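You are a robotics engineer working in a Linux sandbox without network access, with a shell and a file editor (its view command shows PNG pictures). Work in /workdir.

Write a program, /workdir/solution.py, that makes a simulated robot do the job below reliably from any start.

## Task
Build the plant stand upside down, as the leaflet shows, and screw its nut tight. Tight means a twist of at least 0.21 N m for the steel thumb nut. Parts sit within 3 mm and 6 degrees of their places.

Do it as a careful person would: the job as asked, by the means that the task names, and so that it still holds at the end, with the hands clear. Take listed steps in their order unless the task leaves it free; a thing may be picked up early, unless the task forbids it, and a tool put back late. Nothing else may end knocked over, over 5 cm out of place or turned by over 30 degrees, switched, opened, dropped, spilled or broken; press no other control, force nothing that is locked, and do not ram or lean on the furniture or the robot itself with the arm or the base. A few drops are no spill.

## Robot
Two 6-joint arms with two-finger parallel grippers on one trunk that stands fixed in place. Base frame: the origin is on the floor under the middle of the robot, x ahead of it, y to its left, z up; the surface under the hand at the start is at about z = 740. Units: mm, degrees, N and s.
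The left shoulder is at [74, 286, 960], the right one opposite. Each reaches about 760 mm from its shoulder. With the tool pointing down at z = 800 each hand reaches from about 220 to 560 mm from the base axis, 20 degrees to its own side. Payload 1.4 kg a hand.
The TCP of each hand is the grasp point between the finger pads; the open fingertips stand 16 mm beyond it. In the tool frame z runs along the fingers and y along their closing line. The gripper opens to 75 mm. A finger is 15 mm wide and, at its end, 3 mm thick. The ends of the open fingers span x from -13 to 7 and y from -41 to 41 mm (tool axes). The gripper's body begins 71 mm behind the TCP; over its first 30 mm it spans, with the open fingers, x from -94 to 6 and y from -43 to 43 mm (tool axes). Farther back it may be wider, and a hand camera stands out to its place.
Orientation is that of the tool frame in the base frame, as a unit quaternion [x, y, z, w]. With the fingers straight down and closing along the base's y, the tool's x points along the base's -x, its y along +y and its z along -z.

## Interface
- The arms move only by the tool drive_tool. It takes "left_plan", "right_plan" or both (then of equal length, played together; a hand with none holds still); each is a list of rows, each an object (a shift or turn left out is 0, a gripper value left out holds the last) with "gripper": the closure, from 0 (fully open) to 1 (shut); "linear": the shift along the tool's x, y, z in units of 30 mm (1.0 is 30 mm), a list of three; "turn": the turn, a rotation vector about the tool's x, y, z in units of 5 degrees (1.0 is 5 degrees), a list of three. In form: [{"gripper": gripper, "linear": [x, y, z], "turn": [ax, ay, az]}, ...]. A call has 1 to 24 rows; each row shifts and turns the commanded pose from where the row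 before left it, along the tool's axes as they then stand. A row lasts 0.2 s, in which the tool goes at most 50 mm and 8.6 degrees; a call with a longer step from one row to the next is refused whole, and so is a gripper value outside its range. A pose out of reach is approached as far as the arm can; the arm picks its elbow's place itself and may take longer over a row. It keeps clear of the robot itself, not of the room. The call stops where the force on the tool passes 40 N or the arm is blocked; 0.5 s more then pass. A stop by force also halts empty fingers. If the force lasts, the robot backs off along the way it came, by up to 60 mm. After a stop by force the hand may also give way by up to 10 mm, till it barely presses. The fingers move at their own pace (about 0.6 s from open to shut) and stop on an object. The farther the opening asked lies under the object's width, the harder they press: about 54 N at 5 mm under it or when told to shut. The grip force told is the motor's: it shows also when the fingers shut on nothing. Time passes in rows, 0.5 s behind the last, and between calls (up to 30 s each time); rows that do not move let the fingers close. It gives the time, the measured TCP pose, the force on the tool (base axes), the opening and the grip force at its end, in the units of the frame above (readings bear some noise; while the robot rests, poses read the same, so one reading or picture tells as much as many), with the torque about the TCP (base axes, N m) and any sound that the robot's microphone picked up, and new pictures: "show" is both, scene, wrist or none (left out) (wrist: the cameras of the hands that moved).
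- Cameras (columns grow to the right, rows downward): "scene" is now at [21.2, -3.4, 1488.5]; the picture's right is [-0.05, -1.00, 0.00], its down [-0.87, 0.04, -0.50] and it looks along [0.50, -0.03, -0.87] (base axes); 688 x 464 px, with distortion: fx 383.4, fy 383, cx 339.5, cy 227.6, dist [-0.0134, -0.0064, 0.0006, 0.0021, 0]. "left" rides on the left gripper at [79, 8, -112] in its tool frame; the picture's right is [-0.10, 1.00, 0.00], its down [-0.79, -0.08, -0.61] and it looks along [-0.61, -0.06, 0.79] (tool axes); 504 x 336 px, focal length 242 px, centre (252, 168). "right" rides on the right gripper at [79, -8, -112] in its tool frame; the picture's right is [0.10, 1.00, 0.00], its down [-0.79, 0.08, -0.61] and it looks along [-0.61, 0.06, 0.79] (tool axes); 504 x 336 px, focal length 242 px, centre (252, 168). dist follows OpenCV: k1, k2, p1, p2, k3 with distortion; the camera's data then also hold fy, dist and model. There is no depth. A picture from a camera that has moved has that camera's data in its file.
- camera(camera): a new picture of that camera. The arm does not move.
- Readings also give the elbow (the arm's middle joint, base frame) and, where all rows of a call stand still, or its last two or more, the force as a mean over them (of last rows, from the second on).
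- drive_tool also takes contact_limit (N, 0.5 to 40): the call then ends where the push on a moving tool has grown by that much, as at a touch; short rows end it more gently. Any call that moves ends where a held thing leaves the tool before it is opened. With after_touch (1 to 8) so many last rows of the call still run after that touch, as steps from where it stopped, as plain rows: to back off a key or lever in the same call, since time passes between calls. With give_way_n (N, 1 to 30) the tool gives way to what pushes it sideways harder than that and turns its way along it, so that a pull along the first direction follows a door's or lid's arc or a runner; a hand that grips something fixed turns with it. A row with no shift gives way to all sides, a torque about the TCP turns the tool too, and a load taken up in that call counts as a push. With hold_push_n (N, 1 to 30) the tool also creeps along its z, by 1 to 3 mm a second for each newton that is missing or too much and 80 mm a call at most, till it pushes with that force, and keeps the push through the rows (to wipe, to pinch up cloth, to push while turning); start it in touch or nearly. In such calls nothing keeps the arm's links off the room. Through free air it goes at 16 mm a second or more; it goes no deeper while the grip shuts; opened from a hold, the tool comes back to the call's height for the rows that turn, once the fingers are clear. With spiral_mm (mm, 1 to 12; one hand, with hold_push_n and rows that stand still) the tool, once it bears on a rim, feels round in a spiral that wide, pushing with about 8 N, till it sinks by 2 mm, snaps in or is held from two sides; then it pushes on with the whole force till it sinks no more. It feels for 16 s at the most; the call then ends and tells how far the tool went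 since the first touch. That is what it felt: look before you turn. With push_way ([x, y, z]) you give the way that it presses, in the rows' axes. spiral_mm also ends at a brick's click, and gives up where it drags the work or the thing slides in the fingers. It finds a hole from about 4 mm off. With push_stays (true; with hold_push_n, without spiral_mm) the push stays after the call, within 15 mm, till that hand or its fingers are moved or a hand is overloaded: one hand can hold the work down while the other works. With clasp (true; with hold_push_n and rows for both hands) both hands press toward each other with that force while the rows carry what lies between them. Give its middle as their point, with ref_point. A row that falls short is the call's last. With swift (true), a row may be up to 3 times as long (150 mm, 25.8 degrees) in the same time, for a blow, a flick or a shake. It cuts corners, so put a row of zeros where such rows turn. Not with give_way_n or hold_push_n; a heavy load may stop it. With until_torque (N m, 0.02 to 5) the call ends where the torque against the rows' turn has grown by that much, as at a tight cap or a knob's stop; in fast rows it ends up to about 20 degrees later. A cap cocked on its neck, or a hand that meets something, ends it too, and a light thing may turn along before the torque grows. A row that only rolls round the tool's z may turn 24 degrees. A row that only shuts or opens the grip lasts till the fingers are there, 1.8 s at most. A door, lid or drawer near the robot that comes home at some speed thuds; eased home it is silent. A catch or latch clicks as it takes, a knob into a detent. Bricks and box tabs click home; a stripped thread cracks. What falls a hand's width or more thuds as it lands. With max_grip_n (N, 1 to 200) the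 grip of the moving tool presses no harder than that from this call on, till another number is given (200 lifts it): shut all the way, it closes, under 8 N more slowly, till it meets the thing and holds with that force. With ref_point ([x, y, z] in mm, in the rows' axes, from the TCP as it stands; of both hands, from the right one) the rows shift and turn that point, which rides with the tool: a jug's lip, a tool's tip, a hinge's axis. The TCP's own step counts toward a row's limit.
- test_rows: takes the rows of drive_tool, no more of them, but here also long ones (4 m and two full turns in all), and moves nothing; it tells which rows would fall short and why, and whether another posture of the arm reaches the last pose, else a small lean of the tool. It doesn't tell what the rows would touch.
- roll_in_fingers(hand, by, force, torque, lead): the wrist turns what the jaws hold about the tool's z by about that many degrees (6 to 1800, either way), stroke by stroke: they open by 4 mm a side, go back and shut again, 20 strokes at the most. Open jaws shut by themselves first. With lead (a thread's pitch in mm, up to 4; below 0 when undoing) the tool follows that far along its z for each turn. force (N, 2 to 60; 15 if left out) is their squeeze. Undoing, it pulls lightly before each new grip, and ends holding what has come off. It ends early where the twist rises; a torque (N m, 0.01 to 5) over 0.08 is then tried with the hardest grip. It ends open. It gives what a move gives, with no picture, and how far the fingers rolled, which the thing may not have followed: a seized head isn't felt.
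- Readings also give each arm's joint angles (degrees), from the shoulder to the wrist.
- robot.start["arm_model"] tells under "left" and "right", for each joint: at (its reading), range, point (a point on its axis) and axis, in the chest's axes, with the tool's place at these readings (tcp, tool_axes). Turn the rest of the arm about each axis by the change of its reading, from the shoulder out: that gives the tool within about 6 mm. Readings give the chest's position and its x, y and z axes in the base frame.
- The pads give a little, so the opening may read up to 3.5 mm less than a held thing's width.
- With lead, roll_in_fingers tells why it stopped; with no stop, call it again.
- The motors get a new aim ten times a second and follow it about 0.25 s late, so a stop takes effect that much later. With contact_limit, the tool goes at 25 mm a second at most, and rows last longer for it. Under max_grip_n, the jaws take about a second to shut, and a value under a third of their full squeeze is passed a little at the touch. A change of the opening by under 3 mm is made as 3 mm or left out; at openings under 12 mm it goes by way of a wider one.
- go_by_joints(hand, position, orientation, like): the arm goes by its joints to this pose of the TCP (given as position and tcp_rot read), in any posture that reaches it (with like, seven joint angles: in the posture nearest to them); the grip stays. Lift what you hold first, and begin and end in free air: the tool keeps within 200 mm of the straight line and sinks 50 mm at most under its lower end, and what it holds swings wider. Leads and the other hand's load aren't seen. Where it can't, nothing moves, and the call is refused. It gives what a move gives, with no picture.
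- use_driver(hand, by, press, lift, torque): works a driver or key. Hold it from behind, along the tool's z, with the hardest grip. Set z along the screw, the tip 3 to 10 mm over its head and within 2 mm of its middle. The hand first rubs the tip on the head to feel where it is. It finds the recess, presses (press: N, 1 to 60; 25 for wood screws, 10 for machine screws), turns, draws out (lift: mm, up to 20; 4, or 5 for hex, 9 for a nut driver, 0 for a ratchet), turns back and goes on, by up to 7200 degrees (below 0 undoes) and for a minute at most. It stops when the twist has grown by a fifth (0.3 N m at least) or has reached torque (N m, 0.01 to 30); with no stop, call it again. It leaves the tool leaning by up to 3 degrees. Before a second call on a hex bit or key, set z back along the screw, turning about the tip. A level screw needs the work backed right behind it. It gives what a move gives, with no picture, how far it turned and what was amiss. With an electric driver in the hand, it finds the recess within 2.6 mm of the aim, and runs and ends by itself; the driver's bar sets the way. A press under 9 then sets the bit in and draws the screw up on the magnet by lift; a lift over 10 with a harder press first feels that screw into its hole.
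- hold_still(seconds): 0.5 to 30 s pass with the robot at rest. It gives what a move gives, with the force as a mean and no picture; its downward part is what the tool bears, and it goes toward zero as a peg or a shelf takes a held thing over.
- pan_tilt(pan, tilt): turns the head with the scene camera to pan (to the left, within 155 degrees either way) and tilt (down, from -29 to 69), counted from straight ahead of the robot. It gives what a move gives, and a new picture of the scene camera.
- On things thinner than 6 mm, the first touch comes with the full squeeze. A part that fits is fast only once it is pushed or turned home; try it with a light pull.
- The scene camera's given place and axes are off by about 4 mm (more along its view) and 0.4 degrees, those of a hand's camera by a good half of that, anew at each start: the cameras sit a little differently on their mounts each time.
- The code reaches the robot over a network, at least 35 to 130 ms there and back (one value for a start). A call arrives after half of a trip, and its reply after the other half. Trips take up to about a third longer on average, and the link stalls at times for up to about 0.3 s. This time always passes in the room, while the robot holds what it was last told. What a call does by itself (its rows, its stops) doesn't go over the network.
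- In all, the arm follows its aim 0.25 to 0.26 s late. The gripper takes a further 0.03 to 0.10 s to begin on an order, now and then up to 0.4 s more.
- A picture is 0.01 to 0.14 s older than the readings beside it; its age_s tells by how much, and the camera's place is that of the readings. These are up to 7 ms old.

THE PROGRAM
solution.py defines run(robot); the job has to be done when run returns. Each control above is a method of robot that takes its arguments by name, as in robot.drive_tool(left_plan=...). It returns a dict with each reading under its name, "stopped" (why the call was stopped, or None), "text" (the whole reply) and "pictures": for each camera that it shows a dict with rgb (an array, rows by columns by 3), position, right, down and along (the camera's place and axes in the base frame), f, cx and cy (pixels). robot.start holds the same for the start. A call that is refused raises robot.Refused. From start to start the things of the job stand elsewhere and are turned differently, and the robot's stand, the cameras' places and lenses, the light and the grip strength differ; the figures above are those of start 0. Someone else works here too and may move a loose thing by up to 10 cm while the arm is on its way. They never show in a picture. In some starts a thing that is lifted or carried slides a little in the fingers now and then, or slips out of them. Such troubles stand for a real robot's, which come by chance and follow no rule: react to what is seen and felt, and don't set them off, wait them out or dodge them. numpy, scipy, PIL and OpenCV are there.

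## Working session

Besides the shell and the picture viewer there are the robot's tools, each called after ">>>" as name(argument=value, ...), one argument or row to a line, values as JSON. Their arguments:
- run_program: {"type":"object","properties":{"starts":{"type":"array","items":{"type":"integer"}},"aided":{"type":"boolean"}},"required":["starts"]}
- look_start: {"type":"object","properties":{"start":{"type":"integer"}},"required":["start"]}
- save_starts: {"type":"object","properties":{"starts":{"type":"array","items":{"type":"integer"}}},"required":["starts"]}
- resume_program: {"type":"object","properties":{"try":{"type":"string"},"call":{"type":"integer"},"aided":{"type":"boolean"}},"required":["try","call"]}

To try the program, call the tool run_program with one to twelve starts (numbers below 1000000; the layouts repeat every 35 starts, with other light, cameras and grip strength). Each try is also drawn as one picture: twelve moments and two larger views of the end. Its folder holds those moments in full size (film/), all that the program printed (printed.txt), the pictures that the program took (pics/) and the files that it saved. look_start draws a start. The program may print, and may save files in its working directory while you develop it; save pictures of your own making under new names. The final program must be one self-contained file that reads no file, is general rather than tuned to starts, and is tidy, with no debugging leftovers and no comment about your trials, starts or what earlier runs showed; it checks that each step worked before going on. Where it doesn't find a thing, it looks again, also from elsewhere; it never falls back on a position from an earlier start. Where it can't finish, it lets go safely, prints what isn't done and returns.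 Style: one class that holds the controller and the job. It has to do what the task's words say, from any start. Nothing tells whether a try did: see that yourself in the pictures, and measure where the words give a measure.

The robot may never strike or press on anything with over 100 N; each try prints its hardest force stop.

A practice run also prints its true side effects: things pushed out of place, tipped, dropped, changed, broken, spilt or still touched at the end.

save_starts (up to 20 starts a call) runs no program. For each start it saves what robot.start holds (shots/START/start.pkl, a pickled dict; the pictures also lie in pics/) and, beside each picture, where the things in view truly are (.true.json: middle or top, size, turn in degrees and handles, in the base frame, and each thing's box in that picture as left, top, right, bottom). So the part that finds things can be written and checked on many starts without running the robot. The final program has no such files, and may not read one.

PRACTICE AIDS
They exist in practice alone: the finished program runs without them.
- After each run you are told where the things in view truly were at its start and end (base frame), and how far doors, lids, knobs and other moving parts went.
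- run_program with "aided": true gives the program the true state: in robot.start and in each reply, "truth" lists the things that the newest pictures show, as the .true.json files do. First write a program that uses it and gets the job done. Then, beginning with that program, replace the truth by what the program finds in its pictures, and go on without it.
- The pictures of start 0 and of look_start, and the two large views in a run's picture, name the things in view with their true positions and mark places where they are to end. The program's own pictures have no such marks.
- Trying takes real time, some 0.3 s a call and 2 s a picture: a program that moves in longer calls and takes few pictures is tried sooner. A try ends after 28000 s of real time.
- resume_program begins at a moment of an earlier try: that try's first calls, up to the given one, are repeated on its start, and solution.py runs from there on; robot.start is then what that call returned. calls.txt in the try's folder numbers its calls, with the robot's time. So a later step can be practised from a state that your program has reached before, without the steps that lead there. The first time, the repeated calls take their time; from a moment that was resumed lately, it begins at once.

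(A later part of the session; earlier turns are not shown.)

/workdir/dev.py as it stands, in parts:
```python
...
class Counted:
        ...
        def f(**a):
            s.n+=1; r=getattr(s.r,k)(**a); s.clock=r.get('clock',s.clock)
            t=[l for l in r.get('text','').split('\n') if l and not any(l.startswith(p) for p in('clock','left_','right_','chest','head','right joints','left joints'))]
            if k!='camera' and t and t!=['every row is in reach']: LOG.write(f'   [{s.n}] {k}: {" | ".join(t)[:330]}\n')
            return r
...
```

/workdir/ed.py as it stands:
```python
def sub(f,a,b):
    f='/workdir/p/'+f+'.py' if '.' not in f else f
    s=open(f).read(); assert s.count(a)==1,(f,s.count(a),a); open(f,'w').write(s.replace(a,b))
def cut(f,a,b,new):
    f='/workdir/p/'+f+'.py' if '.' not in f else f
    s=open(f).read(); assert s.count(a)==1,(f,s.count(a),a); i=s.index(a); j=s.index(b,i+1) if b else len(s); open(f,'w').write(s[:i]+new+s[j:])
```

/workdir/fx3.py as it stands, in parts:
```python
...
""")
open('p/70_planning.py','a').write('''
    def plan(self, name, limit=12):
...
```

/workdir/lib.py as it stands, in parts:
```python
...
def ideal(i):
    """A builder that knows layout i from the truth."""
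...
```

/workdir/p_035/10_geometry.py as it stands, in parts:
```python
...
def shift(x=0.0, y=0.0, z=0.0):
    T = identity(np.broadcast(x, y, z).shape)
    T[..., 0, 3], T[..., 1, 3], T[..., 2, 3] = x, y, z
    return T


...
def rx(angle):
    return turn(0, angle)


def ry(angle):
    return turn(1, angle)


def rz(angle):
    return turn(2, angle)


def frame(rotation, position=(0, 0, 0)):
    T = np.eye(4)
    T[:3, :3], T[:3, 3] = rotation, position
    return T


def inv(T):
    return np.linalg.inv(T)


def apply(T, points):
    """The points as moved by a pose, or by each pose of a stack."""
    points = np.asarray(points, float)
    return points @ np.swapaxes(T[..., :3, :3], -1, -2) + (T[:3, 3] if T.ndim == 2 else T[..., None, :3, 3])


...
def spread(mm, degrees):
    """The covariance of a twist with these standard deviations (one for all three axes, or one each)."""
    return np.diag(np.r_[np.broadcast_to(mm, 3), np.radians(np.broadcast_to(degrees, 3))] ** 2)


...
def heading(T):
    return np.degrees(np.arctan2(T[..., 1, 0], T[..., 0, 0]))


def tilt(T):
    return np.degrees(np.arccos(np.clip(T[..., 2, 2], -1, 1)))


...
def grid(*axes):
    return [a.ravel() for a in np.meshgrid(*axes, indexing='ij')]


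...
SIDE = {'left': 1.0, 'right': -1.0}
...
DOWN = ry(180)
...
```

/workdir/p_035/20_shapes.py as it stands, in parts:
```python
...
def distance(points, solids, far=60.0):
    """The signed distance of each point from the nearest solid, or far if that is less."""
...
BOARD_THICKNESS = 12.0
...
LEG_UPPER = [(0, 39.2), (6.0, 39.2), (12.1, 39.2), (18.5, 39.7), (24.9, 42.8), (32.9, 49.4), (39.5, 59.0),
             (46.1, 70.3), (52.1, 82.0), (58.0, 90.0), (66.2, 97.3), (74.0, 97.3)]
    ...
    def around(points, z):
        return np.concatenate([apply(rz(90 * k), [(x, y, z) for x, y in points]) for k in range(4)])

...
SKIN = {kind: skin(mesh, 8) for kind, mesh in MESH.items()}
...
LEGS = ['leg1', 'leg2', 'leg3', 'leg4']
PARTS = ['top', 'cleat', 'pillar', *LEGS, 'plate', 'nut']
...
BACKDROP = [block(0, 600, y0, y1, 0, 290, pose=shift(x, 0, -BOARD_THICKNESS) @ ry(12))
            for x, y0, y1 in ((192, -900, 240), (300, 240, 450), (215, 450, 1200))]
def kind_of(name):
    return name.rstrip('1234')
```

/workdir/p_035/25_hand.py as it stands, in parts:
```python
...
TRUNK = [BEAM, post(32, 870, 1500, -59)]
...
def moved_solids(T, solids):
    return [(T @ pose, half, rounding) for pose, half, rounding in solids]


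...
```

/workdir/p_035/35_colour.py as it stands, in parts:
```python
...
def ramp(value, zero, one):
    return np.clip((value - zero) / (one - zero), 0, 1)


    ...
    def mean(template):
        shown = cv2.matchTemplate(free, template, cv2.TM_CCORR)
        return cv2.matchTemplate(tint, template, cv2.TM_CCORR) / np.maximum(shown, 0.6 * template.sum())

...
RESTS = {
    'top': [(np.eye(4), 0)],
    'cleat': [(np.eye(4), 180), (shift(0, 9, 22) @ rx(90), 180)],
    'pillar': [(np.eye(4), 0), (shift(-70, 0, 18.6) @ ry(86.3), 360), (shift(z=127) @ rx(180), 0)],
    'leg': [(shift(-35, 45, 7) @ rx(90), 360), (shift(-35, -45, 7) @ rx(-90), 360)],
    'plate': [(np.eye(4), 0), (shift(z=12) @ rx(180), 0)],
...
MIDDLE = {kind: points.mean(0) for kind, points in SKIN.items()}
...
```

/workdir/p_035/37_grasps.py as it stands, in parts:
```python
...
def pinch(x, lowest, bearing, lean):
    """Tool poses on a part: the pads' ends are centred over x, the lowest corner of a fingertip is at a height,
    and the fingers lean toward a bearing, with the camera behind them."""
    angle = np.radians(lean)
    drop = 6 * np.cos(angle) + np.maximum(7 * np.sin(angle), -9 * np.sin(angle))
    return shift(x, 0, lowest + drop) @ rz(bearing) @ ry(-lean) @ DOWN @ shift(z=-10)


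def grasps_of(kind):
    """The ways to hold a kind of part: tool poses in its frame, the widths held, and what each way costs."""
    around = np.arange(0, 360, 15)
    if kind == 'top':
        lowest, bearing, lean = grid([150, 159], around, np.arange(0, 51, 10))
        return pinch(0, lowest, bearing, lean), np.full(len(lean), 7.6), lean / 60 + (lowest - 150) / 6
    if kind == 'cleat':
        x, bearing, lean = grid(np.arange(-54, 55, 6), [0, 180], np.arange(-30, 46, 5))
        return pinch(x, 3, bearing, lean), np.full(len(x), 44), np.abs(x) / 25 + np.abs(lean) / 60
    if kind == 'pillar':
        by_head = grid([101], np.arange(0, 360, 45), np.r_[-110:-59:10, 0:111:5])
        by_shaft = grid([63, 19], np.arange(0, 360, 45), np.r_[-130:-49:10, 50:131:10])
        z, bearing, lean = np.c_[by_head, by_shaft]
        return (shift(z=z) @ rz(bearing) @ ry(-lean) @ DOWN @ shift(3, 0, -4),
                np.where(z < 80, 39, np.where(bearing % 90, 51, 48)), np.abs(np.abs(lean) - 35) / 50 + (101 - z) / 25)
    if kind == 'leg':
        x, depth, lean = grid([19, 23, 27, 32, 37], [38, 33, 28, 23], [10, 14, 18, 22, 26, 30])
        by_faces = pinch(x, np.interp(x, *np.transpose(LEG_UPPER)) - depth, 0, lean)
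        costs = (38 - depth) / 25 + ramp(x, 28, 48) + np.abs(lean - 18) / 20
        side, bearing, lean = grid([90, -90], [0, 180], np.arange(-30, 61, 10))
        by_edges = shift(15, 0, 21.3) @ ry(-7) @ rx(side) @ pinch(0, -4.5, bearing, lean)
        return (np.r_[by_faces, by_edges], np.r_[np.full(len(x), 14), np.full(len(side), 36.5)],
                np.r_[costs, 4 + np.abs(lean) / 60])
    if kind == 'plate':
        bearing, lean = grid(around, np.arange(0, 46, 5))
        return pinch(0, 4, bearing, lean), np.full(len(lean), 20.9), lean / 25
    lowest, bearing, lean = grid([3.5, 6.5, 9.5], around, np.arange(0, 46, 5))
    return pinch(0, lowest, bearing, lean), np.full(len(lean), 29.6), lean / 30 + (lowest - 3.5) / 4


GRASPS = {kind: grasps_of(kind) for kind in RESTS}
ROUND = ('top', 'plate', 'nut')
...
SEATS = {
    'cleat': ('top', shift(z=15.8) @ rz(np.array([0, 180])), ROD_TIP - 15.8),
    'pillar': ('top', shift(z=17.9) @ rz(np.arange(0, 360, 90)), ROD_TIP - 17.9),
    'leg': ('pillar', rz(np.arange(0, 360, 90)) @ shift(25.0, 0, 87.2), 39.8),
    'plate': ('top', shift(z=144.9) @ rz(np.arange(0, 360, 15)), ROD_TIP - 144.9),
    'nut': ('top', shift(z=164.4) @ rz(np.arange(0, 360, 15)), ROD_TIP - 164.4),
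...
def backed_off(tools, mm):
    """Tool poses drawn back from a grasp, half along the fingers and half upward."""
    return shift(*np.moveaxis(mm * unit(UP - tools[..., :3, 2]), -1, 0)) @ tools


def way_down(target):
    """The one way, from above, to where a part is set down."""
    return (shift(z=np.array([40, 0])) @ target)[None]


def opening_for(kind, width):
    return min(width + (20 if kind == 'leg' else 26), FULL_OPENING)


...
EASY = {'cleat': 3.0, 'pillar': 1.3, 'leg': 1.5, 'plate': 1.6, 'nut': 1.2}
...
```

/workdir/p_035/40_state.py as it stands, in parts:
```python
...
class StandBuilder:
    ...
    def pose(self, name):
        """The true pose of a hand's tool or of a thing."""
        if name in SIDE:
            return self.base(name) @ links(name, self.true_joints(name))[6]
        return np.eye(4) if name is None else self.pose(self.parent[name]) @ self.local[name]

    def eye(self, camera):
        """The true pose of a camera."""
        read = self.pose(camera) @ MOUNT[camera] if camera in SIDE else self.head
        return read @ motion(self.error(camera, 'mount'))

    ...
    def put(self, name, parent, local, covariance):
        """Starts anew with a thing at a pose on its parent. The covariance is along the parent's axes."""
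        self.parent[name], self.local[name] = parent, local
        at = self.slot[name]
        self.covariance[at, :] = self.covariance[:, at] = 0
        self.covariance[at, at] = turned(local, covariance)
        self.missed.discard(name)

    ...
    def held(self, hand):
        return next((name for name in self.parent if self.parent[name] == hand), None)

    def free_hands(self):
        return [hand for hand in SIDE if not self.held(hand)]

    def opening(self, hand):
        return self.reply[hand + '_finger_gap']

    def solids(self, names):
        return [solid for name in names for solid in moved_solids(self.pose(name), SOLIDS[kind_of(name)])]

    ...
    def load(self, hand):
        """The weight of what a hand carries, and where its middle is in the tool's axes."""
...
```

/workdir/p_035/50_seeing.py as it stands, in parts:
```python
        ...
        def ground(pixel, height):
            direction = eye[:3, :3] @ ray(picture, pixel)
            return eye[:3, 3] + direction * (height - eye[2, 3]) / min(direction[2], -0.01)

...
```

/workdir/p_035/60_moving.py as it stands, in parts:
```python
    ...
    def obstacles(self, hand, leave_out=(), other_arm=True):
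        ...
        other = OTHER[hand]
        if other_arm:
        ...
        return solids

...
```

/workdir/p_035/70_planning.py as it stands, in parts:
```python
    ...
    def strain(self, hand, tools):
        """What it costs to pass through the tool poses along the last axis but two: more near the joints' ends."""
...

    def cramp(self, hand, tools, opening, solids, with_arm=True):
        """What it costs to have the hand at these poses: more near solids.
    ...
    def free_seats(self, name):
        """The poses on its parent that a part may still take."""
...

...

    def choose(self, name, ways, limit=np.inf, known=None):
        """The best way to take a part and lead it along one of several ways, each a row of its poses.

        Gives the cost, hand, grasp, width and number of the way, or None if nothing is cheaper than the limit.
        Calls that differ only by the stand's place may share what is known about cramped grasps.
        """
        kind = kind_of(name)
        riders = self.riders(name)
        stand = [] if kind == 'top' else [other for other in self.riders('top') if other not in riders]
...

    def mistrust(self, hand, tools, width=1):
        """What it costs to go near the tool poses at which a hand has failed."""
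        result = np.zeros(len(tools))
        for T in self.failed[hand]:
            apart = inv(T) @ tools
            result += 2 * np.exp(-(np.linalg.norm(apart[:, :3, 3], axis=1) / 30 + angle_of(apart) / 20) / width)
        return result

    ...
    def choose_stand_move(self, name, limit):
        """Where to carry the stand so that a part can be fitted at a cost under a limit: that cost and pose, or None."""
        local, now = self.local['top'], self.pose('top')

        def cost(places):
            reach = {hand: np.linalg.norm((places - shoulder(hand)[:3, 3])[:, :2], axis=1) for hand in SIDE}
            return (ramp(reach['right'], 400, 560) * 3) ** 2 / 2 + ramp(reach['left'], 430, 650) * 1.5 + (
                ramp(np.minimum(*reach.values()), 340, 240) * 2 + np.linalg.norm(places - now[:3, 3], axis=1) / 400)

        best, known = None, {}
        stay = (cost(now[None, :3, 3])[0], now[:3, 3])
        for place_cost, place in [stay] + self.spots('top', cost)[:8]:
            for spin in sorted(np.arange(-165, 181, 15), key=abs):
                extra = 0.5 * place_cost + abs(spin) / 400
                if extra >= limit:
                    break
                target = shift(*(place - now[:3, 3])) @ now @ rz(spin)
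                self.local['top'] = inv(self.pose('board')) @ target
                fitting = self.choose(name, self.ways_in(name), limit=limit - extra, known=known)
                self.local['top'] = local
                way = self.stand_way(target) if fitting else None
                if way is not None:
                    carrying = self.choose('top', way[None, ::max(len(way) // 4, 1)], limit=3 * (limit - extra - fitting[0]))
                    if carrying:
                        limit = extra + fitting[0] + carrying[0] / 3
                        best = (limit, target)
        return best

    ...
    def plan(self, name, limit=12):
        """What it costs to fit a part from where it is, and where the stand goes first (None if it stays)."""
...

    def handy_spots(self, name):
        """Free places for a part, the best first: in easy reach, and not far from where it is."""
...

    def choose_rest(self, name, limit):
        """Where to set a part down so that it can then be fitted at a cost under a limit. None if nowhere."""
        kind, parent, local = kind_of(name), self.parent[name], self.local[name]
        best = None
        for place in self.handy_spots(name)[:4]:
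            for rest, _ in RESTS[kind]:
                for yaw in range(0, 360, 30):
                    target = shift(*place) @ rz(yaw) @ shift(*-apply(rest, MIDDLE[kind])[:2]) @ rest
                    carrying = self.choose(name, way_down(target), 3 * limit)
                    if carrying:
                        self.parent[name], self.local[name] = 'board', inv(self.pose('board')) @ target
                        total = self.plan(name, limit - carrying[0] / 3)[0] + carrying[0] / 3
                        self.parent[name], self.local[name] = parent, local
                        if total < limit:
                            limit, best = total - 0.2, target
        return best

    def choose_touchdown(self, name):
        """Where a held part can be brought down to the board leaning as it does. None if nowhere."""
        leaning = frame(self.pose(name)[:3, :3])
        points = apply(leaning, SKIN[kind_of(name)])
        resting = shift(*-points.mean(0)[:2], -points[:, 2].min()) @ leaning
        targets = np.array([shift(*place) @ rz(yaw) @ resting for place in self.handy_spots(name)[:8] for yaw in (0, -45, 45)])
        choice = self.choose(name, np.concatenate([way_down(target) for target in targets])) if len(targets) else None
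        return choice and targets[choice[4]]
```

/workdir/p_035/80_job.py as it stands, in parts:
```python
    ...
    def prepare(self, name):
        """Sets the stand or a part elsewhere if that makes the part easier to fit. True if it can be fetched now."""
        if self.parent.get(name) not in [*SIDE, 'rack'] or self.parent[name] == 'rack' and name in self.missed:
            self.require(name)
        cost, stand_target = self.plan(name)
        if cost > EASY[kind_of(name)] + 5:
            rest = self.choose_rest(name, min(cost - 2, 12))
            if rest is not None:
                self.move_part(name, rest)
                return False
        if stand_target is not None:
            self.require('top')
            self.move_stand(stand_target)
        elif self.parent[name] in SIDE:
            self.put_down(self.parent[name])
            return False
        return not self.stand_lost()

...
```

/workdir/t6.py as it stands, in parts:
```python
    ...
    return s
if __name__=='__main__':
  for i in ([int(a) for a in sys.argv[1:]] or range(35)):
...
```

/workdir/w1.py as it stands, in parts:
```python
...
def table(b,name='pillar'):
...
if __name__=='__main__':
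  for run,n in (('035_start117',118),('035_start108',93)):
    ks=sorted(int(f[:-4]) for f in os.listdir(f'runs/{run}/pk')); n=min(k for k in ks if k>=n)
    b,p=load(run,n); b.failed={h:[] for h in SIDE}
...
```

```bash
cd /workdir; export OMP_NUM_THREADS=1 OPENBLAS_NUM_THREADS=1; grep -n "left the tool\|LOST\|_held\|mark" runs/035_start132/log.txt | head -20; sed -n 1,200p dev.py; sed -n 143,175p p/20_shapes.py; sed -n 191,203p p/20_shapes.py; grep -n -A16 "^def distance" p/*.py
```

```text
24:[28 56s] MARK cleat_held
49:[73 114s] MARK pillar_held
103:[165 222s] MARK leg1_held
126:[210 270s] MARK leg2_held
159:[269 350s] MARK leg3_held
199:[344 447s] MARK leg4_held
224:[386 502s] MARK plate_held
247:   [424] drive_tool: stopped in row 6 (left hand): the held thing left the tool; the commanded pose is now the measured one
258:[444 568s] MARK nut_held

# ======== development wrapper
import os, pickle, time, traceback, sys
sys.path.insert(0,'/workdir')
np.set_printoptions(precision=1,suppress=True,linewidth=200)
LOG=open('log.txt','w',buffering=1)
class Counted:
    def __init__(s,robot): s.r=robot; s.start=robot.start; s.n=0; s.Refused=robot.Refused; s.clock=0
    def __getattr__(s,k):
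        def f(**a):
            s.n+=1; r=getattr(s.r,k)(**a); s.clock=r.get('clock',s.clock)
            t=[l for l in r.get('text','').split('\n') if l and not any(l.startswith(p) for p in('clock','left_','right_','chest','head','right joints','left joints'))]
            if k!='camera' and t and t!=['every row is in reach']: LOG.write(f'   [{s.n}] {k}: {" | ".join(t)[:330]}\n')
            return r
        return f
def tw(T): return twist(T)*[1,1,1,57.3,57.3,57.3]
class Dev(StandBuilder):
    def say(s,*a): LOG.write(f'[{s.robot.n} {s.robot.clock:.0f}s] '+' '.join(str(x) for x in a)+'\n')
    def dump(s): return {k:v for k,v in s.__dict__.items() if k not in('robot','reply')}|{'reply':{k:v for k,v in s.reply.items() if k!='pictures'}}
    def mark(s,tag):
        os.makedirs('st',exist_ok=True); pickle.dump((s.robot.n,s.dump()),open(f'st/{tag}.pkl','wb')); s.say('MARK',tag)
        if tag==STOP: raise KeyboardInterrupt
    def note(s,camera,picture):
        p=super().note(camera,picture); os.makedirs('pk',exist_ok=True)
        pickle.dump((s.dump(),p),open(f'pk/{s.robot.n:03d}.pkl','wb')); return p
    def fit(s,picture,name,*a):
        f=super().fit(picture,name,*a)
        if f and f['length']>=12: picture.setdefault('notes',[]).append(f"{'WIDE-' if a else ''}{name}:{f['support']:.2f}/{f['length']:.0f}/{f['surprise']:.0f}")
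        return f
    def slid(s,p,name,e):
        notes=list(p.get('notes',[])); before=s.local[name]; r=super().slid(p,name,e); p['notes']=notes
        if r: s.say('SLID',name,p['camera'],tw(shift(z=-8)@s.local[name]@inv(before)@shift(z=8)))
        return r
    def shot(s,p,suffix=''):
        v=inv(s.eye(p['camera'])); im=cv2.resize((255*(p['rgb'][:,:,::-1]/255.)**.8).astype(np.uint8),None,fx=2,fy=2,interpolation=cv2.INTER_CUBIC)
        for n in s.local:
            for u,w in outline(p,MESH[kind_of(n)],v@s.pose(n),s.screen(p,[n]),4)['pixels']: cv2.circle(im,(int((u+.5)*32-8),int((w+.5)*32-8)),12,(0,0,255) if n in s.missed else (255,0,255),-1,cv2.LINE_AA,4)
        os.makedirs('ov',exist_ok=True); cv2.imwrite(f'ov/{s.robot.n:03d}.jpg',im,[1,88])
    def take_in(s,p,leave_out=()):
        super().take_in(p,leave_out); s.shot(p); h=p['camera']
        s.say('look',h,f'doubt {s.doubt(h):.1f}' if h in SIDE else '',' '.join(p.pop('notes',[])),'MISSED '+','.join(s.missed) if s.missed else ''); return p
    def find(s,p,name,*a):
        ok=super().find(p,name,*a); s.shot(p)
        s.say('find',name,ok,*((s.pose(name)[:3,3],f'yaw {heading(s.pose(name)):.0f} tilt {tilt(s.pose(name)):.0f}') if ok else ()),' '.join(p.pop('notes',[]))); return ok
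    def travel(s,h,T):
        ok=super().travel(h,T)
        if not ok: s.say('TRAVEL FAILED',h,T[:3,3])
        return ok
    def take(s,name,h,G,w):
        s.say('take',name,h,f'lean {180-tilt(G):.0f}',G[:3,3]); ok=super().take(name,h,G,w); s.say(' took',ok,f'gap {s.opening(h)}',tw(inv(G)@inv(s.local[name])) if ok else ''); return ok
    def move_stand(s,T):
        s.say('move stand',s.pose('top')[:3,3],f"{heading(s.pose('top')):.0f} ->",T[:3,3],f'{heading(T):.0f}'); super().move_stand(T); s.say(' stand at',s.pose('top')[:3,3],f"{heading(s.pose('top')):.0f}")
    def put_down(s,h):
        s.say('put down',s.held(h)); super().put_down(h)
    def locate(s,n):
        ok=super().locate(n); s.say('locate',n,ok); return ok
    def move_part(s,n,T):
        s.say('move part',n,s.pose(n)[:3,3],'->',T[:3,3],T[:3,2]); super().move_part(n,T)
    def enter(s,name,seat,gate,*a):
        s.trace=(name,seat,gate); ok=super().enter(name,seat,gate,*a); s.say('enter',name,ok); return ok
    def drive(s,h,path,free=True,push=0.,**k):
        s.info=dict(free=free,push=np.ravel(push)[-1],load=s.load(h),trim=s.trim[h].copy()); return super().drive(h,path,free,push,**k)
    def let_go(s,*a): s.trace=None; return super().let_go(*a)
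    def send(s,h,steps,**k):
        push=round(float(getattr(s,'info',{}).get('push',0)),1); ok=super().send(h,steps,**k); r=s.reply
        with open('sends.pkl','ab') as f: pickle.dump(dict(n=s.robot.n,hand=h,aim=s.aim[h],ok=ok,k=k,q=s.joints[h],want=s.wanted[h],way=s.way[h],F=r[h+'_ft_force'],M=r[h+'_ft_torque'],held=s.held(h),clock=r['clock'],gap=s.opening(h),info=s.__dict__.pop('info',None)),f)
        if getattr(s,'trace',None) and s.parent[s.trace[0]]==h:
            name,seat,gate=s.trace; at=inv(s.pose(SEATS[kind_of(name)][0])@seat@shift(z=gate))
            s.say('   at',tw(at@s.pose(name)),'want',tw(at@s.goal(h)@s.local[name])[:3],'push',push)
        return ok
def run(robot):
    if RESUME:
        b=Dev(Counted(type('R',(),{'start':pickle.load(open('/workdir/shots/0/start.pkl','rb')),'Refused':0})()))
        n,d=pickle.load(open(RESUME,'rb')); b.__dict__.update(d); b.robot=Counted(robot); b.robot.n=n; b.trace=None
    else: b=Dev(Counted(robot))
    t=time.time()
    try: MAIN(b)
    except KeyboardInterrupt: pass
    except Exception: LOG.write(traceback.format_exc()); print(traceback.format_exc()[-500:])
    b.say('END',b.fitted); print('fitted',b.fitted,f'real {time.time()-t:.0f}s cpu {time.process_time():.0f}s')
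def MAIN(b): b.build()

def leg_solids():
    solids = [block(-11, 0, -7, 7, 0, 39.5)]
    for i in range(0, 11, 2):
        (x, z), (a, b), angle = cv2.minAreaRect(np.float32(LEG_LOWER[i:i + 3] + LEG_UPPER[i:i + 3]))
        solids.append(block(-a / 2, a / 2, -7, 7, -b / 2, b / 2, pose=shift(x, 0, z) @ ry(-angle)))
    return solids


def board_mesh():
    ends = rectangle(-160, 160, -400, 400, 0)
    border = np.concatenate([np.linspace(ends[i - 1], ends[i], 10, endpoint=False) for i in range(4)])
    return loft([border - BOARD_THICKNESS * UP, border])


MESH = {
    'top': join(lathe([(83.1, 0), (86.85, 4.1), (86.8, 8.9), (80.8, 15.7)], 72),
                lathe([(3.8, 15.7), (3.8, ROD_TIP - 2), (3, ROD_TIP)], 12),
                *[lathe([(3.75, 15.7), (3.75, 26), (3, 29)], 12, x) for x in (-48, 48)]),
    'cleat': join(box(-65, 65, -22, 22, 0, 18),
                  *[rim(hole, UP * way) for z, way in ((18, 1), (0, -1))
                    for hole in (square(12.2, z), ring(4.25, z, x=48), ring(4.25, z, x=-48))]),
    'pillar': pillar_mesh(),
    'leg': leg_mesh(),
    'plate': join(lathe([(30, 0), (30, 2.9)], 40), lathe([(10.45, 2.9), (10.45, 12)]), rim(ring(4, 12), UP),
                  rim(ring(4, 0), -UP)),
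    'nut': join(lathe([(9.1, 0), (9.1, 4.4)]), lathe([(14.8, 4.4), (14.8, 17.1)], 32), rim(ring(3.7, 17.1), UP),
                rim(ring(4.2, 0), -UP)),
    'board': board_mesh(),
    'rack': join(box(-43, 43, -117, 117, 0, 3.7), box(-39, -14.8, -114, 114, 3.7, 32),
                 box(18.9, 27.5, -114, 114, 3.7, 21.4)),
    'socket': join(box(-45, 45, -45, 45, 0, 4), box(-30, 30, -30, 30, 4, 22), rim(square(12.7, 22), UP)),
}
LEGS = ['leg1', 'leg2', 'leg3', 'leg4']
PARTS = ['top', 'cleat', 'pillar', *LEGS, 'plate', 'nut']
HOLDERS = {'rack': shift(-1, -254), 'socket': shift(80, 290)}
IN_RACK = {leg: shift(-14.3, 84 - 56 * i, 9.5) @ ry(0.7) for i, leg in enumerate(LEGS)}
TABLE = block(-900, 900, -1200, 1200, -100, -BOARD_THICKNESS)
BACKDROP = [block(0, 600, y0, y1, 0, 290, pose=shift(x, 0, -BOARD_THICKNESS) @ ry(12))
            for x, y0, y1 in ((192, -900, 240), (300, 240, 450), (215, 450, 1200))]


def kind_of(name):
    return name.rstrip('1234')


p/20_shapes.py:90:def distance(points, solids, far=60.0):
p/20_shapes.py-91-    """The signed distance of each point from the nearest solid, or far if that is less."""
p/20_shapes.py-92-    result = np.full(len(points), far, float)
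p/20_shapes.py-93-    x, y, z = np.ascontiguousarray(points.T)
p/20_shapes.py-94-    for pose, half, rounding in solids:
p/20_shapes.py-95-        (cx, cy, cz), (ex, ey, ez) = pose[:3, 3], np.abs(pose[:3, :3]) @ half + far
p/20_shapes.py-96-        near = np.flatnonzero(np.abs(z - cz) < ez)
p/20_shapes.py-97-        near = near[(np.abs(x[near] - cx) < ex) & (np.abs(y[near] - cy) < ey)]
p/20_shapes.py-98-        out = np.abs((points[near] - pose[:3, 3]) @ pose[:3, :3]) - half + [rounding, rounding, 0]
p/20_shapes.py-99-        side = signed_length(out[:, 0], out[:, 1]) - rounding
p/20_shapes.py-100-        result[near] = np.minimum(result[near], signed_length(side, out[:, 2]))
p/20_shapes.py-101-    return result
p/20_shapes.py-102-
p/20_shapes.py-103-
p/20_shapes.py-104-def signed_length(a, b):
p/20_shapes.py-105-    return np.hypot(np.maximum(a, 0), np.maximum(b, 0)) + np.minimum(np.maximum(a, b), 0)
p/20_shapes.py-106-
```

```bash
cd /workdir; export OMP_NUM_THREADS=1 OPENBLAS_NUM_THREADS=1; sed -n 222,262p runs/035_start132/log.txt | cut -c1-190; sed -n 170,291p p/50_seeing.py
```

```text
[384 500s]  took True gap 19.8 [ 0.9 -0.   0.6 -0.  -0.  -0. ]
[386 502s] look right doubt 0.4 board:0.64/111/3 rack:0.71/158/7 socket:0.85/91/1 top:0.53/130/0 WIDE-top:0.53/129/0 cleat:0.61/27/0 plate:0.78/187/0 
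[386 502s] MARK plate_held
[388 506s] look right doubt 0.5 board:0.87/46/0 socket:0.87/84/3 top:0.52/107/0 WIDE-top:0.52/105/0 cleat:0.88/110/4 pillar:0.85/116/3 leg1:0.80/86/3 leg2:0.78/183/2 leg3:0.86/171/1 leg4:0.8
[390 511s] look left doubt 0.5 board:0.76/38/1 rack:0.56/71/4 top:0.47/178/6 WIDE-top:0.49/178/2 cleat:0.77/76/1 pillar:0.77/157/0 leg1:0.67/96/2 leg2:0.57/153/1 leg3:0.78/83/2 leg4:0.63/104
[390 511s] MARK plate_gate
[391 513s]    at [ 0.6  0.7  6.7 -0.1  0.  -0.2] want [0. 0. 6.] push 0.0
[392 513s] look right doubt 0.4 board:0.83/34/1 socket:0.85/49/2 top:0.48/108/1 WIDE-top:0.47/108/0 cleat:0.92/124/1 pillar:0.84/110/5 leg1:0.76/89/3 leg2:0.77/192/1 leg3:0.85/181/1 leg4:0.8
[393 513s] look left doubt 0.4 board:0.71/32/0 rack:0.53/60/1 top:0.48/170/1 WIDE-top:0.49/170/1 cleat:0.76/76/0 pillar:0.74/156/0 leg1:0.68/96/1 leg2:0.57/145/1 leg3:0.75/81/1 leg4:0.62/104
[394 516s]    at [-1.3  0.1 -7.3 -0.1  0.  -0.1] want [ 0. -0. -5.] push 1.5
[394 516s] enter plate True
[395 517s]    at [ -0.9   0.4 -13.9  -0.   -0.   -0.2] want [  0.   -0.  -15.3] push 0.5
[397 519s]    at [ -0.5   0.7 -27.6  -0.   -0.   -0.2] want [  0.   -0.  -26.8] push 0.9
[399 521s]    at [ -0.5   0.7 -27.8   0.1  -0.1  -0.1] want [  0.   -0.  -29.1] push 2.0
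[406 524s] look right doubt 0.5 board:0.81/34/0 socket:0.85/62/2 top:0.55/122/1 WIDE-top:0.55/123/0 cleat:0.91/117/1 pillar:0.82/48/2 leg1:0.88/63/2 leg2:0.78/177/2 leg3:0.85/172/2 leg4:0.91
[407 524s] look left doubt 0.4 board:0.72/37/0 rack:0.58/70/0 top:0.45/171/1 WIDE-top:0.47/173/1 cleat:0.75/75/1 pillar:0.72/82/0 leg1:0.67/92/1 leg2:0.56/136/2 leg3:0.78/80/1 leg4:0.60/98/1
[407 524s] plate seated at [-0.2  0.7  0.1] False
[407 524s] MARK plate_done
[411 536s] look left doubt 0.4 board:0.74/73/0 socket:0.64/56/0 pillar:0.68/15/2 leg4:0.68/15/0 
[411 536s] find nut True [257.7 292.9 752.2] yaw -8 tilt 2 nut:0.77/61/0
[411 536s] locate nut True
[411 536s] take nut left lean 10 [ 0.4 -1.7 20.5]
[415 543s] look left doubt 0.4 board:0.88/55/0 socket:0.80/42/2 nut:0.73/71/2 
[418 545s] look left doubt 0.4 board:0.84/56/1 nut:0.67/90/4 
[422 548s]  took True gap 28.9 [ 0.2 -0.  -0.2 -0.1 -0.1  0. ]
   [424] drive_tool: stopped in row 6 (left hand): the held thing left the tool; the commanded pose is now the measured one
[427 552s] look scene  board:0.81/161/0 rack:0.91/333/0 socket:0.84/130/0 top:0.68/141/0 cleat:0.84/70/0 pillar:0.72/38/1 leg1:0.89/58/0 leg2:0.83/58/0 leg3:0.83/55/1 leg4:0.77/48/1 plate:0.
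[427 552s] find nut True [259.5 294.7 751.8] yaw 1 tilt 0 nut:0.93/26/0
[430 557s] look left doubt 0.4 board:0.65/119/1 rack:0.71/46/13 socket:0.74/98/1 top:0.52/153/17 WIDE-top:0.53/153/1 cleat:0.73/59/3 pillar:0.80/17/2 
[430 557s] find nut True [259.6 294.2 751.9] yaw 7 tilt 0 nut:0.73/61/0
[430 557s] locate nut True
[430 557s] take nut left lean 10 [-0.9  1.5 20.5]
[434 561s] look left doubt 0.4 board:0.62/132/1 socket:0.76/146/0 nut:0.73/70/0 
[437 563s] look left doubt 0.3 board:0.69/117/2 socket:0.77/144/1 nut:0.55/89/1 
[441 566s]  took True gap 28.9 [ 0.5 -0.  -0.2  0.1  0.3  0. ]
[444 568s] look left doubt 0.4 board:0.58/141/1 socket:0.78/221/0 nut:0.75/71/4 
[444 568s] MARK nut_held
[446 573s] look left doubt 0.5 board:0.75/53/0 rack:0.66/120/1 top:0.43/91/0 WIDE-top:0.43/91/0 cleat:0.88/96/6 pillar:0.72/69/1 leg1:0.65/28/1 leg2:0.64/178/2 leg3:0.66/156/1 leg4:0.53/58/1
[450 580s] SLID nut right [ 1.  -0.1 -2.4  1.   0.1 -0.1]
[450 580s] look right doubt 0.4 board:0.84/22/0 rack:0.93/14/0 top:0.82/33/4 pillar:0.80/48/1 leg1:0.91/106/2 leg2:0.72/38/1 leg3:0.75/115/1 leg4:0.83/111/6 plate:0.74/53/0 nut:0.41/29/2 nut
[450 580s] MARK nut_gate
            return False
        self.parent, self.local, self.seen, self.missed = {}, {}, set(), set()
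        self.put('board', None, best[1], turned(inv(best[1]), spread((8, 14, 1.5), (0.1, 0.1, 1.2))))
        for name, local in HOLDERS.items():
            self.put(name, 'board', local, spread((2, 2, 0.2), (0.1, 0.1, 0.4)))
        for leg in LEGS:
            self.put(leg, 'rack', IN_RACK[leg], spread((0.8, 0.4, 0.5), (0.4, 0.8, 0.5)))
        self.orient(picture)
        self.take_in(picture)
        return 'board' in self.seen

    def balance(self, picture):
        """The board's colour in a picture, against which the other colours are judged."""
        x, y = grid(np.arange(-150, 151, 12), np.arange(-390, 391, 12))
        points = apply(inv(self.eye(picture['camera'])) @ self.pose('board'), np.c_[x, y, 0 * x])
        points = points[(points[:, 2] > 20) & in_picture(picture, project(picture, points))]
        points = points[~hidden(points, self.screen(picture, []))]
        if len(points) > 40 or picture['camera'] not in self.board_colour:
            colours = sample(colour_features(picture['rgb']), project(picture, points))
            greenest = colours[np.argsort(colours[:, 0])[:len(colours) * 2 // 3]]
            self.board_colour[picture['camera']] = np.median(greenest, 0) if len(greenest) else np.zeros(3)
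        return self.board_colour[picture['camera']]

    def candidates(self, picture, name):
        """Resting poses on the board whose silhouettes cover patches of a part's colour, with how well they do."""
        kind, camera = kind_of(name), picture['camera']
        eye = inv(self.pose('board')) @ self.eye(camera)
        free = self.free_view(picture, set(self.local) - {*self.riders(name), 'board', *self.missed})
        scale = picture['f'] / (1.15 * eye[2, 3])
        tint = np.float32(tint_map(kind, picture, self.balance(picture), scale) * free)
        picture, tint, free = padded(picture, 80), np.pad(tint, 80), np.pad(free, 80)
        size = scale * {'top': 170, 'cleat': 50, 'pillar': 45, 'leg': 30, 'plate': 55, 'nut': 26}[kind]
        patches = cv2.GaussianBlur(tint, (0, 0), size / 4)
        rows, columns = np.nonzero((patches == cv2.dilate(patches, np.ones((int(size), int(size))))) & (patches > 0.25))

        def ground(pixel, height):
            direction = eye[:3, :3] @ ray(picture, pixel)
            return eye[:3, 3] + direction * (height - eye[2, 3]) / min(direction[2], -0.01)

        spots = [np.array([u, v], float) for _, u, v in sorted(zip(-patches[rows, columns], columns, rows))]
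        places = np.array([ground(spot, MIDDLE[kind][2]) for spot in spots]).reshape(-1, 3)
        on_table = (distance(places, BACKDROP) > 0) & (np.abs(places[:, :2]) < [320, 680]).all(1)
        spots = np.array(spots)[on_table][:12 if kind == 'nut' else 5]
        found = []
        for spot in spots:
            for rest, period in RESTS[kind]:
                middle = apply(rest, MIDDLE[kind])
                tries = []
                for yaw in np.arange(0, max(period, 1), 12):
                    local = shift(*ground(spot, middle[2])[:2]) @ rz(yaw) @ shift(*-middle[:2]) @ rest
                    mask = cover(picture, moved_solids(inv(eye) @ local, SOLIDS[kind]))
                    score, offset = overlap(mask, tint, free, int(size * 0.7) + 2)
                    tries.append((score, shift(*(ground(spot + offset, middle[2]) - ground(spot, middle[2]))[:2]) @ local))
                found += sorted(tries, key=lambda item: -item[0])[:2]
        found = [item for item in found if item[0] > 0.2 and distance(apply(item[1], SKIN[kind]), BACKDROP).min() > -20]
        found = [(score, way) for score, flat in sorted(found, key=lambda item: -item[0])[:6]
                 for way in supported(kind, flat, eye[:3, 3])]
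        found = [item for item in found if item[0] > found[0][0] - 0.25]
        if self.parent.get(name) == 'board':
            mask = cover(picture, moved_solids(inv(eye) @ self.local[name], SOLIDS[kind]))
            found.append((max(overlap(mask, tint, free, 6)[0], 0.1), (self.local[name], 2, 1.5)))
        return found

    def spun(self, picture, mesh, spins, local, screen):
        """A part with a round silhouette, turned about its own axis so that its pins or slots lie on edges."""
        view = inv(self.eye(picture['camera'])) @ self.pose('board')

        def score(spin):
            line = outline(picture, mesh, view @ local @ rz(spin), screen)
            if not len(line['weight']):
                return 0
            offsets, strengths, _ = edges_near(picture, line, 2, 2)
            return line['weight'] @ ((sharpness(strengths) * np.exp(-offsets ** 2 / 2)).max(1) - 0.35)

        return local @ rz(max(spins, key=score))

    def find(self, picture, name, earlier=None):
        """Searches a whole picture for a loose part. If it shows, the part's place starts anew from there.

        If the part was found in an earlier picture, the pose has to suit both.
        """
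        kind = kind_of(name)
        riders = self.riders(name)
        picture['view'] = inv(self.eye(picture['camera'])) @ self.pose('board')
        picture['screen'] = self.screen(picture, [*riders, *self.missed])
        mesh = self.whole(name)
        period = 360 if set(riders[1:]) & set(LEGS) else SPIN.get(kind, 0)
        expected = apply(self.local[name], MIDDLE[kind]) if self.parent.get(name) == 'board' else np.full(3, np.inf)

        def refit(shown, local, covariance):
            fit = fit_outline(shown, mesh, shown['view'] @ local, covariance, shown['screen'], self.rng)
            if fit is None or fit['length'] < 12:
                return 0, local, covariance
            narrowed = inv(inv(covariance) + fit['information']) + spread(0.5, 0.5)
            return fit['support'] - 2 / fit['length'], inv(shown['view']) @ fit['pose'], narrowed

        least = 0.6 if kind == 'cleat' and picture['camera'] in SIDE else 0.35  # The cleat has the table's colour.
        found = []
        for region, (local, height, lean) in self.candidates(picture, name):
            height, lean = (6, max(lean, 5)) if earlier else (height, lean)
            covariance = turned(inv(level(local)) @ local, spread((7 if kind == 'cleat' else 4, 4, height), (lean, lean, 7)))
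            support, local, narrowed = refit(picture, local, covariance)
            if support and period:
                local = self.spun(picture, mesh, np.arange(0, period, 4), local, picture['screen'])
                covariance = covariance + spread(0, (0, 0, 4))
                support, local, narrowed = refit(picture, local, covariance)
            if support > 0.35 and earlier:
                before, local, covariance = refit(earlier, local, 2 * narrowed)
                support, local, _ = refit(picture, local, covariance)
                support = (2 * min(support, before) + max(support, before)) / 3
            if support > least:
                score = region + 1.5 * support - 0.3 * (tilt(local) > 50 and kind in ('cleat', 'plate', 'nut'))
                middle = apply(local, MIDDLE[kind])
                score += 0.25 * (np.linalg.norm(middle - expected) < 25)
                doubt = 0.2 * sum(np.linalg.norm(middle - place) < 25 for place in self.false_leads)
                found += [(score - doubt, local, turned(inv(local), covariance))] * bool(score > 1.05)
        if not found:
            return False
        self.put(name, 'board', *max(found, key=lambda item: item[0])[1:])
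        for other in riders:
            self.measure(picture, other)
        return bool(self.seen & set(riders))
```

```bash
cd /workdir; export OMP_NUM_THREADS=1 OPENBLAS_NUM_THREADS=1; cat ed.py; cat > fx14.py <<'E'
from ed import *
G='p/37_grasps.py'; P='p/70_planning.py'; J='p/80_job.py'
cut(G,"    if kind == 'cleat':\n        x, bearing","    if kind == 'leg':",'''    if kind == 'cleat':
        x, bearing, lean = grid(np.arange(-54, 55, 6), [0, 180], np.arange(-30, 46, 5))
        flat = pinch(x, 3, bearing, lean), 44, np.abs(x) / 25 + np.abs(lean) / 60
        x, bearing, lean = grid([-30, 0, 30], [0, 180], [-20, 0, 20, 40])
        return flat, (inv(RESTS[kind][1][0]) @ pinch(x, 28, bearing, lean), 18, 4 + np.abs(x) / 25)
    if kind == 'pillar':
        bearing, lean = grid(around[::3], np.r_[-110:-59:10, 0:111:5])
        by_head = across(101, bearing, lean, 4), np.where(bearing % 90, 51, 48), np.abs(np.abs(lean) - 35) / 50
        z, bearing, lean = grid([63, 19], around, np.r_[-130:-49:10, 50:131:10])
        return by_head, (across(z, bearing, lean, 6), 39, np.abs(np.abs(lean) - 35) / 50 + (101 - z) / 25)
''')
cut(G,"        by_faces = pinch(x","GRASPS = ",'''        by_faces = (pinch(x, np.interp(x, *np.transpose(LEG_UPPER)) - depth, 0, lean), 14,
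                    (38 - depth) / 25 + ramp(x, 28, 48) + np.abs(lean - 18) / 20)
        side, bearing, lean = grid([90, -90], [0, 180], np.arange(-40, 61, 10))
        return by_faces, (shift(15, 0, 21.3) @ ry(-7) @ rx(side) @ pinch(0, -4.5, bearing, lean), 36.5, 4 + np.abs(lean) / 60)
    if kind == 'plate':
        bearing, lean = grid(around, np.arange(0, 46, 5))
        by_boss = pinch(0, 4, bearing, lean), 20.9, lean / 25
        bearing, lean = grid(around[::2], np.r_[-150:-119:10, 120:181:10])
        return by_boss, (across(1.5, bearing, lean, 9), 60, 4 + 0 * lean)
    lowest, bearing, lean = grid([3.5, 6.5, 9.5], around, np.arange(0, 46, 5))
    from_above = pinch(0, lowest, bearing, lean), 29.6, lean / 30 + (lowest - 3.5) / 4
    bearing, lean = grid(around, np.r_[-150:-29:15, 60:181:15])
    return from_above, (across(10, bearing, lean, 11), 29.6, 4 + 0 * lean)


def gathered(families):
    """Families of grasps as three arrays: all their poses, widths and costs."""
    columns = zip(*[(poses, np.broadcast_to(width, len(poses)), costs) for poses, width, costs in families])
    return tuple(np.concatenate(column) for column in columns)


''')
sub(G,"GRASPS = {kind: grasps_of(kind) for kind in RESTS}","GRASPS = {kind: gathered(grasps_of(kind)) for kind in RESTS}")
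sub(G,"        return pinch(0, lowest, bearing, lean), np.full(len(lean), 7.6), lean / 60 + (lowest - 150) / 6","        return [(pinch(0, lowest, bearing, lean), 7.6, lean / 60 + (lowest - 150) / 6)]")
sub(G,'''def grasps_of(kind):
    """The ways to hold a kind of part: tool poses in its frame, the widths held, and what each way costs."""''','''def across(z, bearing, lean, short):
    """Tool poses that close across a part's axis at a height, with the grasp point so far short of that axis."""
    return shift(z=z) @ rz(bearing) @ ry(-lean) @ DOWN @ shift(3, 0, -short)


def grasps_of(kind):
    """Families of ways to hold a kind of part: tool poses in its frame, the width held, and what each way costs."""''')
E
python fx14.py; cat > w2.py <<'E'
from lib import *
for k,v in GRASPS.items(): print(k,[x.shape for x in v])
E
python w2.py; grep -n -B1 -A3 "^LEG_LOWER\|^LEG_UPPER" p/20_shapes.py
```

```text
def sub(f,a,b):
    f='/workdir/p/'+f+'.py' if '.' not in f else f
    s=open(f).read(); assert s.count(a)==1,(f,s.count(a),a); open(f,'w').write(s.replace(a,b))
def cut(f,a,b,new):
    f='/workdir/p/'+f+'.py' if '.' not in f else f
    s=open(f).read(); assert s.count(a)==1,(f,s.count(a),a); i=s.index(a); j=s.index(b,i+1) if b else len(s); open(f,'w').write(s[:i]+new+s[j:])
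top [(288, 4, 4), (288,), (288,)]
cleat [(632, 4, 4), (632,), (632,)]
pillar [(1096, 4, 4), (1096,), (1096,)]
leg [(164, 4, 4), (164,), (164,)]
plate [(372, 4, 4), (372,), (372,)]
nut [(1152, 4, 4), (1152,), (1152,)]
114-ROD_TIP = 173.0
115:LEG_LOWER = [(0, 0), (8.8, 1.6), (17.6, 4.0), (27.1, 7.5), (35.4, 14.6), (44.5, 24.4), (53.1, 38.5),
116-             (60.3, 53.9), (66.5, 68.4), (74.8, 79.5), (83.9, 87.3), (88.0, 97.3)]
117:LEG_UPPER = [(0, 39.2), (6.0, 39.2), (12.1, 39.2), (18.5, 39.7), (24.9, 42.8), (32.9, 49.4), (39.5, 59.0),
118-             (46.1, 70.3), (52.1, 82.0), (58.0, 90.0), (66.2, 97.3), (74.0, 97.3)]
119-
120-
```

```bash
cd /workdir; export OMP_NUM_THREADS=1 OPENBLAS_NUM_THREADS=1; cat > fx15.py <<'E'
from ed import *
G='p/37_grasps.py'; P='p/70_planning.py'; J='p/80_job.py'
cut(P,"    def choose(self, name, ways","    def mistrust",'''    def choose(self, name, ways, limit=np.inf, known_picks=None, known_ways=None):
        """The best way to take a part and lead it along one of several ways, each a row of its poses.

        Gives the cost, hand, grasp, width and number of the way, or None if nothing is cheaper than the limit.
        Calls may share what is known about cramped grasps: where the part lies, and along their ways.
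        """
        kind = kind_of(name)
        riders = self.riders(name)
        stand = [] if kind == 'top' else [other for other in self.riders('top') if other not in riders]
        known_picks, known_ways = ({} if known is None else known for known in (known_picks, known_ways))
        best = None
        for hand in [self.parent[name]] if self.parent[name] in SIDE else self.free_hands():
            holding = self.held(hand) == name
            grasps, widths, costs = GRASPS[kind]
            if holding:
                grasps, widths, costs = inv(self.local[name])[None], np.array([self.opening(hand)]), np.zeros(1)
            at = self.pose(name) @ grasps
            picks = np.stack([backed_off(at, 45), backed_off(at, 20), at, shift(z=50 * (kind != 'top')) @ at], 1)
            if hand not in known_picks:
                known_picks[hand] = (costs, np.zeros(1)) if holding else (
                    costs + self.strain(hand, picks) + self.mistrust(hand, at), np.where(self.grounded(at, widths), np.inf, np.nan))
            costs, at_pick = known_picks[hand]
            at_stand = known_ways.setdefault(hand, np.full((len(grasps), len(ways)), np.nan))
            usable = np.flatnonzero(costs + np.nan_to_num(at_pick) + np.nan_to_num(at_stand).min(1) < limit)
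            tools = ways[None] @ grasps[usable, None, None]
            totals = costs[usable, None] + self.strain(hand, tools)
            totals[self.grounded(tools[:, :, -1], widths[usable, None])] = np.inf
            around = self.obstacles(hand, riders + stand, False)
            checks = 0
            for i, way in zip(*np.unravel_index(np.argsort(totals, None), totals.shape)):
                cost, grasp, width = totals[i, way], usable[i], widths[usable[i]]
                if cost >= limit or checks > 1200:
                    break
                if at_pick[grasp] == np.inf:
                    continue
                checks += 1
                passed = np.r_[tools[i, way], backed_off(tools[i, way, -1:], 30)]
                if np.isnan(at_stand[grasp, way]):
                    at_stand[grasp, way] = self.cramp(hand, passed, width + 12, self.solids(stand), False)
                if np.isnan(at_pick[grasp]) and cost + at_stand[grasp, way] < limit:
                    beside = around + self.solids(riders[1:] + stand)
                    at_pick[grasp] = self.cramp(hand, picks[grasp, :3], opening_for(kind, width), beside + self.solids([name]))
                    if at_pick[grasp] < np.inf == self.cramp(hand, picks[grasp, 2:3], width, beside, False):
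                        at_pick[grasp] = np.inf
                cost += at_stand[grasp, way] + at_pick[grasp]
                if cost < limit:
                    cost += self.cramp(hand, passed, width + 12, around)
                if cost < limit:
                    limit, best = cost, (cost, hand, grasps[grasp], width, way)
        return best

    def grounded(self, tools, widths):
        """A quick test: at which tool poses a fingertip, the palm or the camera would be in the table."""
        upward, above = tools[..., 2, :3], tools[..., 2, 3] - self.pose('board')[2, 3] + BOARD_THICKNESS
        tips = 14 * upward[..., 2] - np.abs(upward[..., 1]) * widths / 2
        body = -57 * upward[..., 2] - 43 * np.abs(upward[..., 1]) - 94 * upward[..., 0]
        return above + np.minimum(np.minimum(tips, body), upward @ (85, 0, -125)) < -3

''')
sub(P,"        best, known = None, {}\n","        best, known = None, ({}, {})\n")
sub(P,"limit=limit - extra, known=known)","limit - extra, *known)")
cut(P,"    def choose_rest(","    def choose_touchdown",'''    def choose_rest(self, name, limit):
        """Where to set a part down so that it can then be fitted at a cost under a limit. None if nowhere.

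        A rest from which it cannot be fitted counts as a step on the way: the more upright, the better.
        """
        kind, parent, local = kind_of(name), self.parent[name], self.local[name]
        best, known_picks = None, {}
        for place in self.handy_spots(name)[:4]:
            for rest, releases, extra in SET_DOWNS[kind]:
                for yaw in self.rng.permutation(np.arange(0, 360, 30)):
                    targets = shift(*place) @ rz(yaw) @ releases
                    carrying = self.choose(name, way_down(targets), 3 * (limit - extra), known_picks)
                    if carrying:
                        spent = extra + carrying[0] / 3
                        self.parent[name], self.local[name] = 'board', inv(self.pose('board')) @ shift(*place) @ rz(yaw) @ rest
                        total = spent + min(self.plan(name, min(limit - spent, 12))[0], 16 + tilt(rest) / 15)
                        self.parent[name], self.local[name] = parent, local
                        if total < limit:
                            limit, best = total - 0.2, targets[carrying[4]]
        return best

''')
cut(P,"        leaning = frame(self.pose(name)","        return choice and",'''        resting = set_on_ground(kind_of(name), frame(self.pose(name)[:3, :3]))
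        targets = np.array([shift(*place) @ rz(yaw) @ resting for place in self.handy_spots(name)[:8] for yaw in (0, -45, 45)])
        choice = self.choose(name, way_down(targets)) if len(targets) else None
''')
cut(G,"def way_down(target):","def opening_for",'''def way_down(targets):
    """The ways, from above, to where a part may be set down."""
    return shift(z=np.array([40, 0])) @ np.reshape(targets, (-1, 1, 4, 4))


def set_on_ground(kind, pose):
    """A part, turned as in a pose, with its middle over the origin and its lowest point on the ground."""
    points = apply(pose, SKIN[kind])
    return shift(*-points.mean(0)[:2], -points[:, 2].min()) @ pose


def set_downs(kind):
    """The rests that a part may be set down to, the poses in which it is let go for that, and what it costs.

    A flat part may also be let go steeply on its edge, to topple onto its underside.
    """
    spins = rz(np.arange(0, 360, {'cleat': 180, 'pillar': 45, 'leg': 360}.get(kind, 30)))
    ways = [(rest, rest @ spins if tilt(rest) > 45 else [rest], 0) for rest, _ in RESTS[kind] if tilt(rest) < 135]
    if kind in ('cleat', 'plate'):
        ways = [ways[0], (np.eye(4), rx(50 if kind == 'cleat' else 70) @ spins, 3), *ways[1:]]
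    return [(set_on_ground(kind, rest), np.array([set_on_ground(kind, pose) for pose in poses]), cost)
            for rest, poses, cost in ways]


SET_DOWNS = {kind: set_downs(kind) for kind in SEATS}


''')
sub(J,"self.choose_rest(name, min(cost - 2, 12))","self.choose_rest(name, min(cost - 2, 30))")
E
python fx15.py; cat > w3.py <<'E'
from t6 import *
def chain(b,n,verbose=False):
    s=''
    for k in range(4):
        c,T=b.plan(n)
        if c>EASY[kind_of(n)]+5:
            R=b.choose_rest(n,min(c-2,30))
            if R is not None:
                ch=b.choose(n,way_down(R))
                s+=f'<{ch[1][0]}{180-tilt(ch[2]):.0f}:{R[0,3]:.0f},{R[1,3]:.0f},t{tilt(R):.0f}>'
                if kind_of(n) in('cleat','plate') and 20<tilt(R)<80: R=shift(*R[:2,3],b.pose('board')[2,3])@rz(heading(R))
                b.put(n,'board',inv(b.pose('board'))@R,spread(.1,.1)); continue
        break
    else: c=np.inf
    return c<np.inf,s+f' {c:.1f}'+('M' if T is not None else '')
def stage(i,n):
    b=ideal(i); b.rng=np.random.default_rng(0)
    for m in PARTS[1:PARTS.index(n)]:
        if m=='leg3': b.local['top']=b.local['top']
        p=SEATS[kind_of(m)][0]; b.put(m,p,b.free_seats(m)[0],spread(.1,.1)); b.fitted.append(m)
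    return b
def scatter(b,n,rest,rng,r=130):
    kind=kind_of(n); c=apply(b.local[n] if b.parent[n]=='board' else b.local['rack']@b.local[n],MIDDLE[kind])
    for _ in range(200):
        xy=c[:2]+rng.uniform(-r,r,2); L=shift(*xy)@rz(rng.uniform(0,360))@set_on_ground(kind,rest@rz(45*rng.integers(8)*(kind in('pillar','nut','plate'))))
        P=apply(L,SKIN[kind]); out=(np.abs(P[:,:2])>[160,400]).any(1)
        if out.all(): L=shift(z=-12)@L
        elif out.mean()>.3: continue
        W=apply(b.pose('board')@L,SKIN[kind])
        if distance(W,b.solids(set(b.local)-{n,'board'})+TRUNK+moved_solids(b.pose('board'),BACKDROP)).min()>1: break
    b.put(n,'board',L,spread(.1,.1)); return xy
if __name__=='__main__':
  if sys.argv[1]=='runs':
    for run,n in (('035_start117',118),('035_start108',93)):
        ks=sorted(int(f[:-4]) for f in os.listdir(f'runs/{run}/pk')); n=min(k for k in ks if k>=n)
        b,p=load(run,n); b.failed={h:[] for h in SIDE}; t=time.time()
        print(run,chain(b,'pillar'),f'{time.time()-t:.0f}s')
  else:
    kind,ri,N=sys.argv[1],int(sys.argv[2]),int(sys.argv[3]); rng=np.random.default_rng(int(sys.argv[4]) if len(sys.argv)>4 else 1); good=0
    for k in range(N):
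        i=int(rng.integers(35)); n=kind if kind!='leg' else LEGS[rng.integers(4)]; b=stage(i,n)
        rest=RESTS[kind][ri if kind!='leg' else rng.integers(2)][0] if ri<len(RESTS[kind]) else rx(180)
        xy=scatter(b,n,rest,rng); t=time.time(); ok,s=chain(b,n); good+=ok
        print(k,i,n,xy.round(),b.pose('board')[:2,3].round(),'OK ' if ok else 'FAIL',s,f'{time.time()-t:.0f}s',flush=True)
    print(kind,ri,good,'of',N)
E
timeout 500 python w3.py runs
```

```text
035_start117 (np.True_, ' 3.3') 1s
035_start108 (np.True_, '<l120:340,96,t86> 0.5') 5s
```

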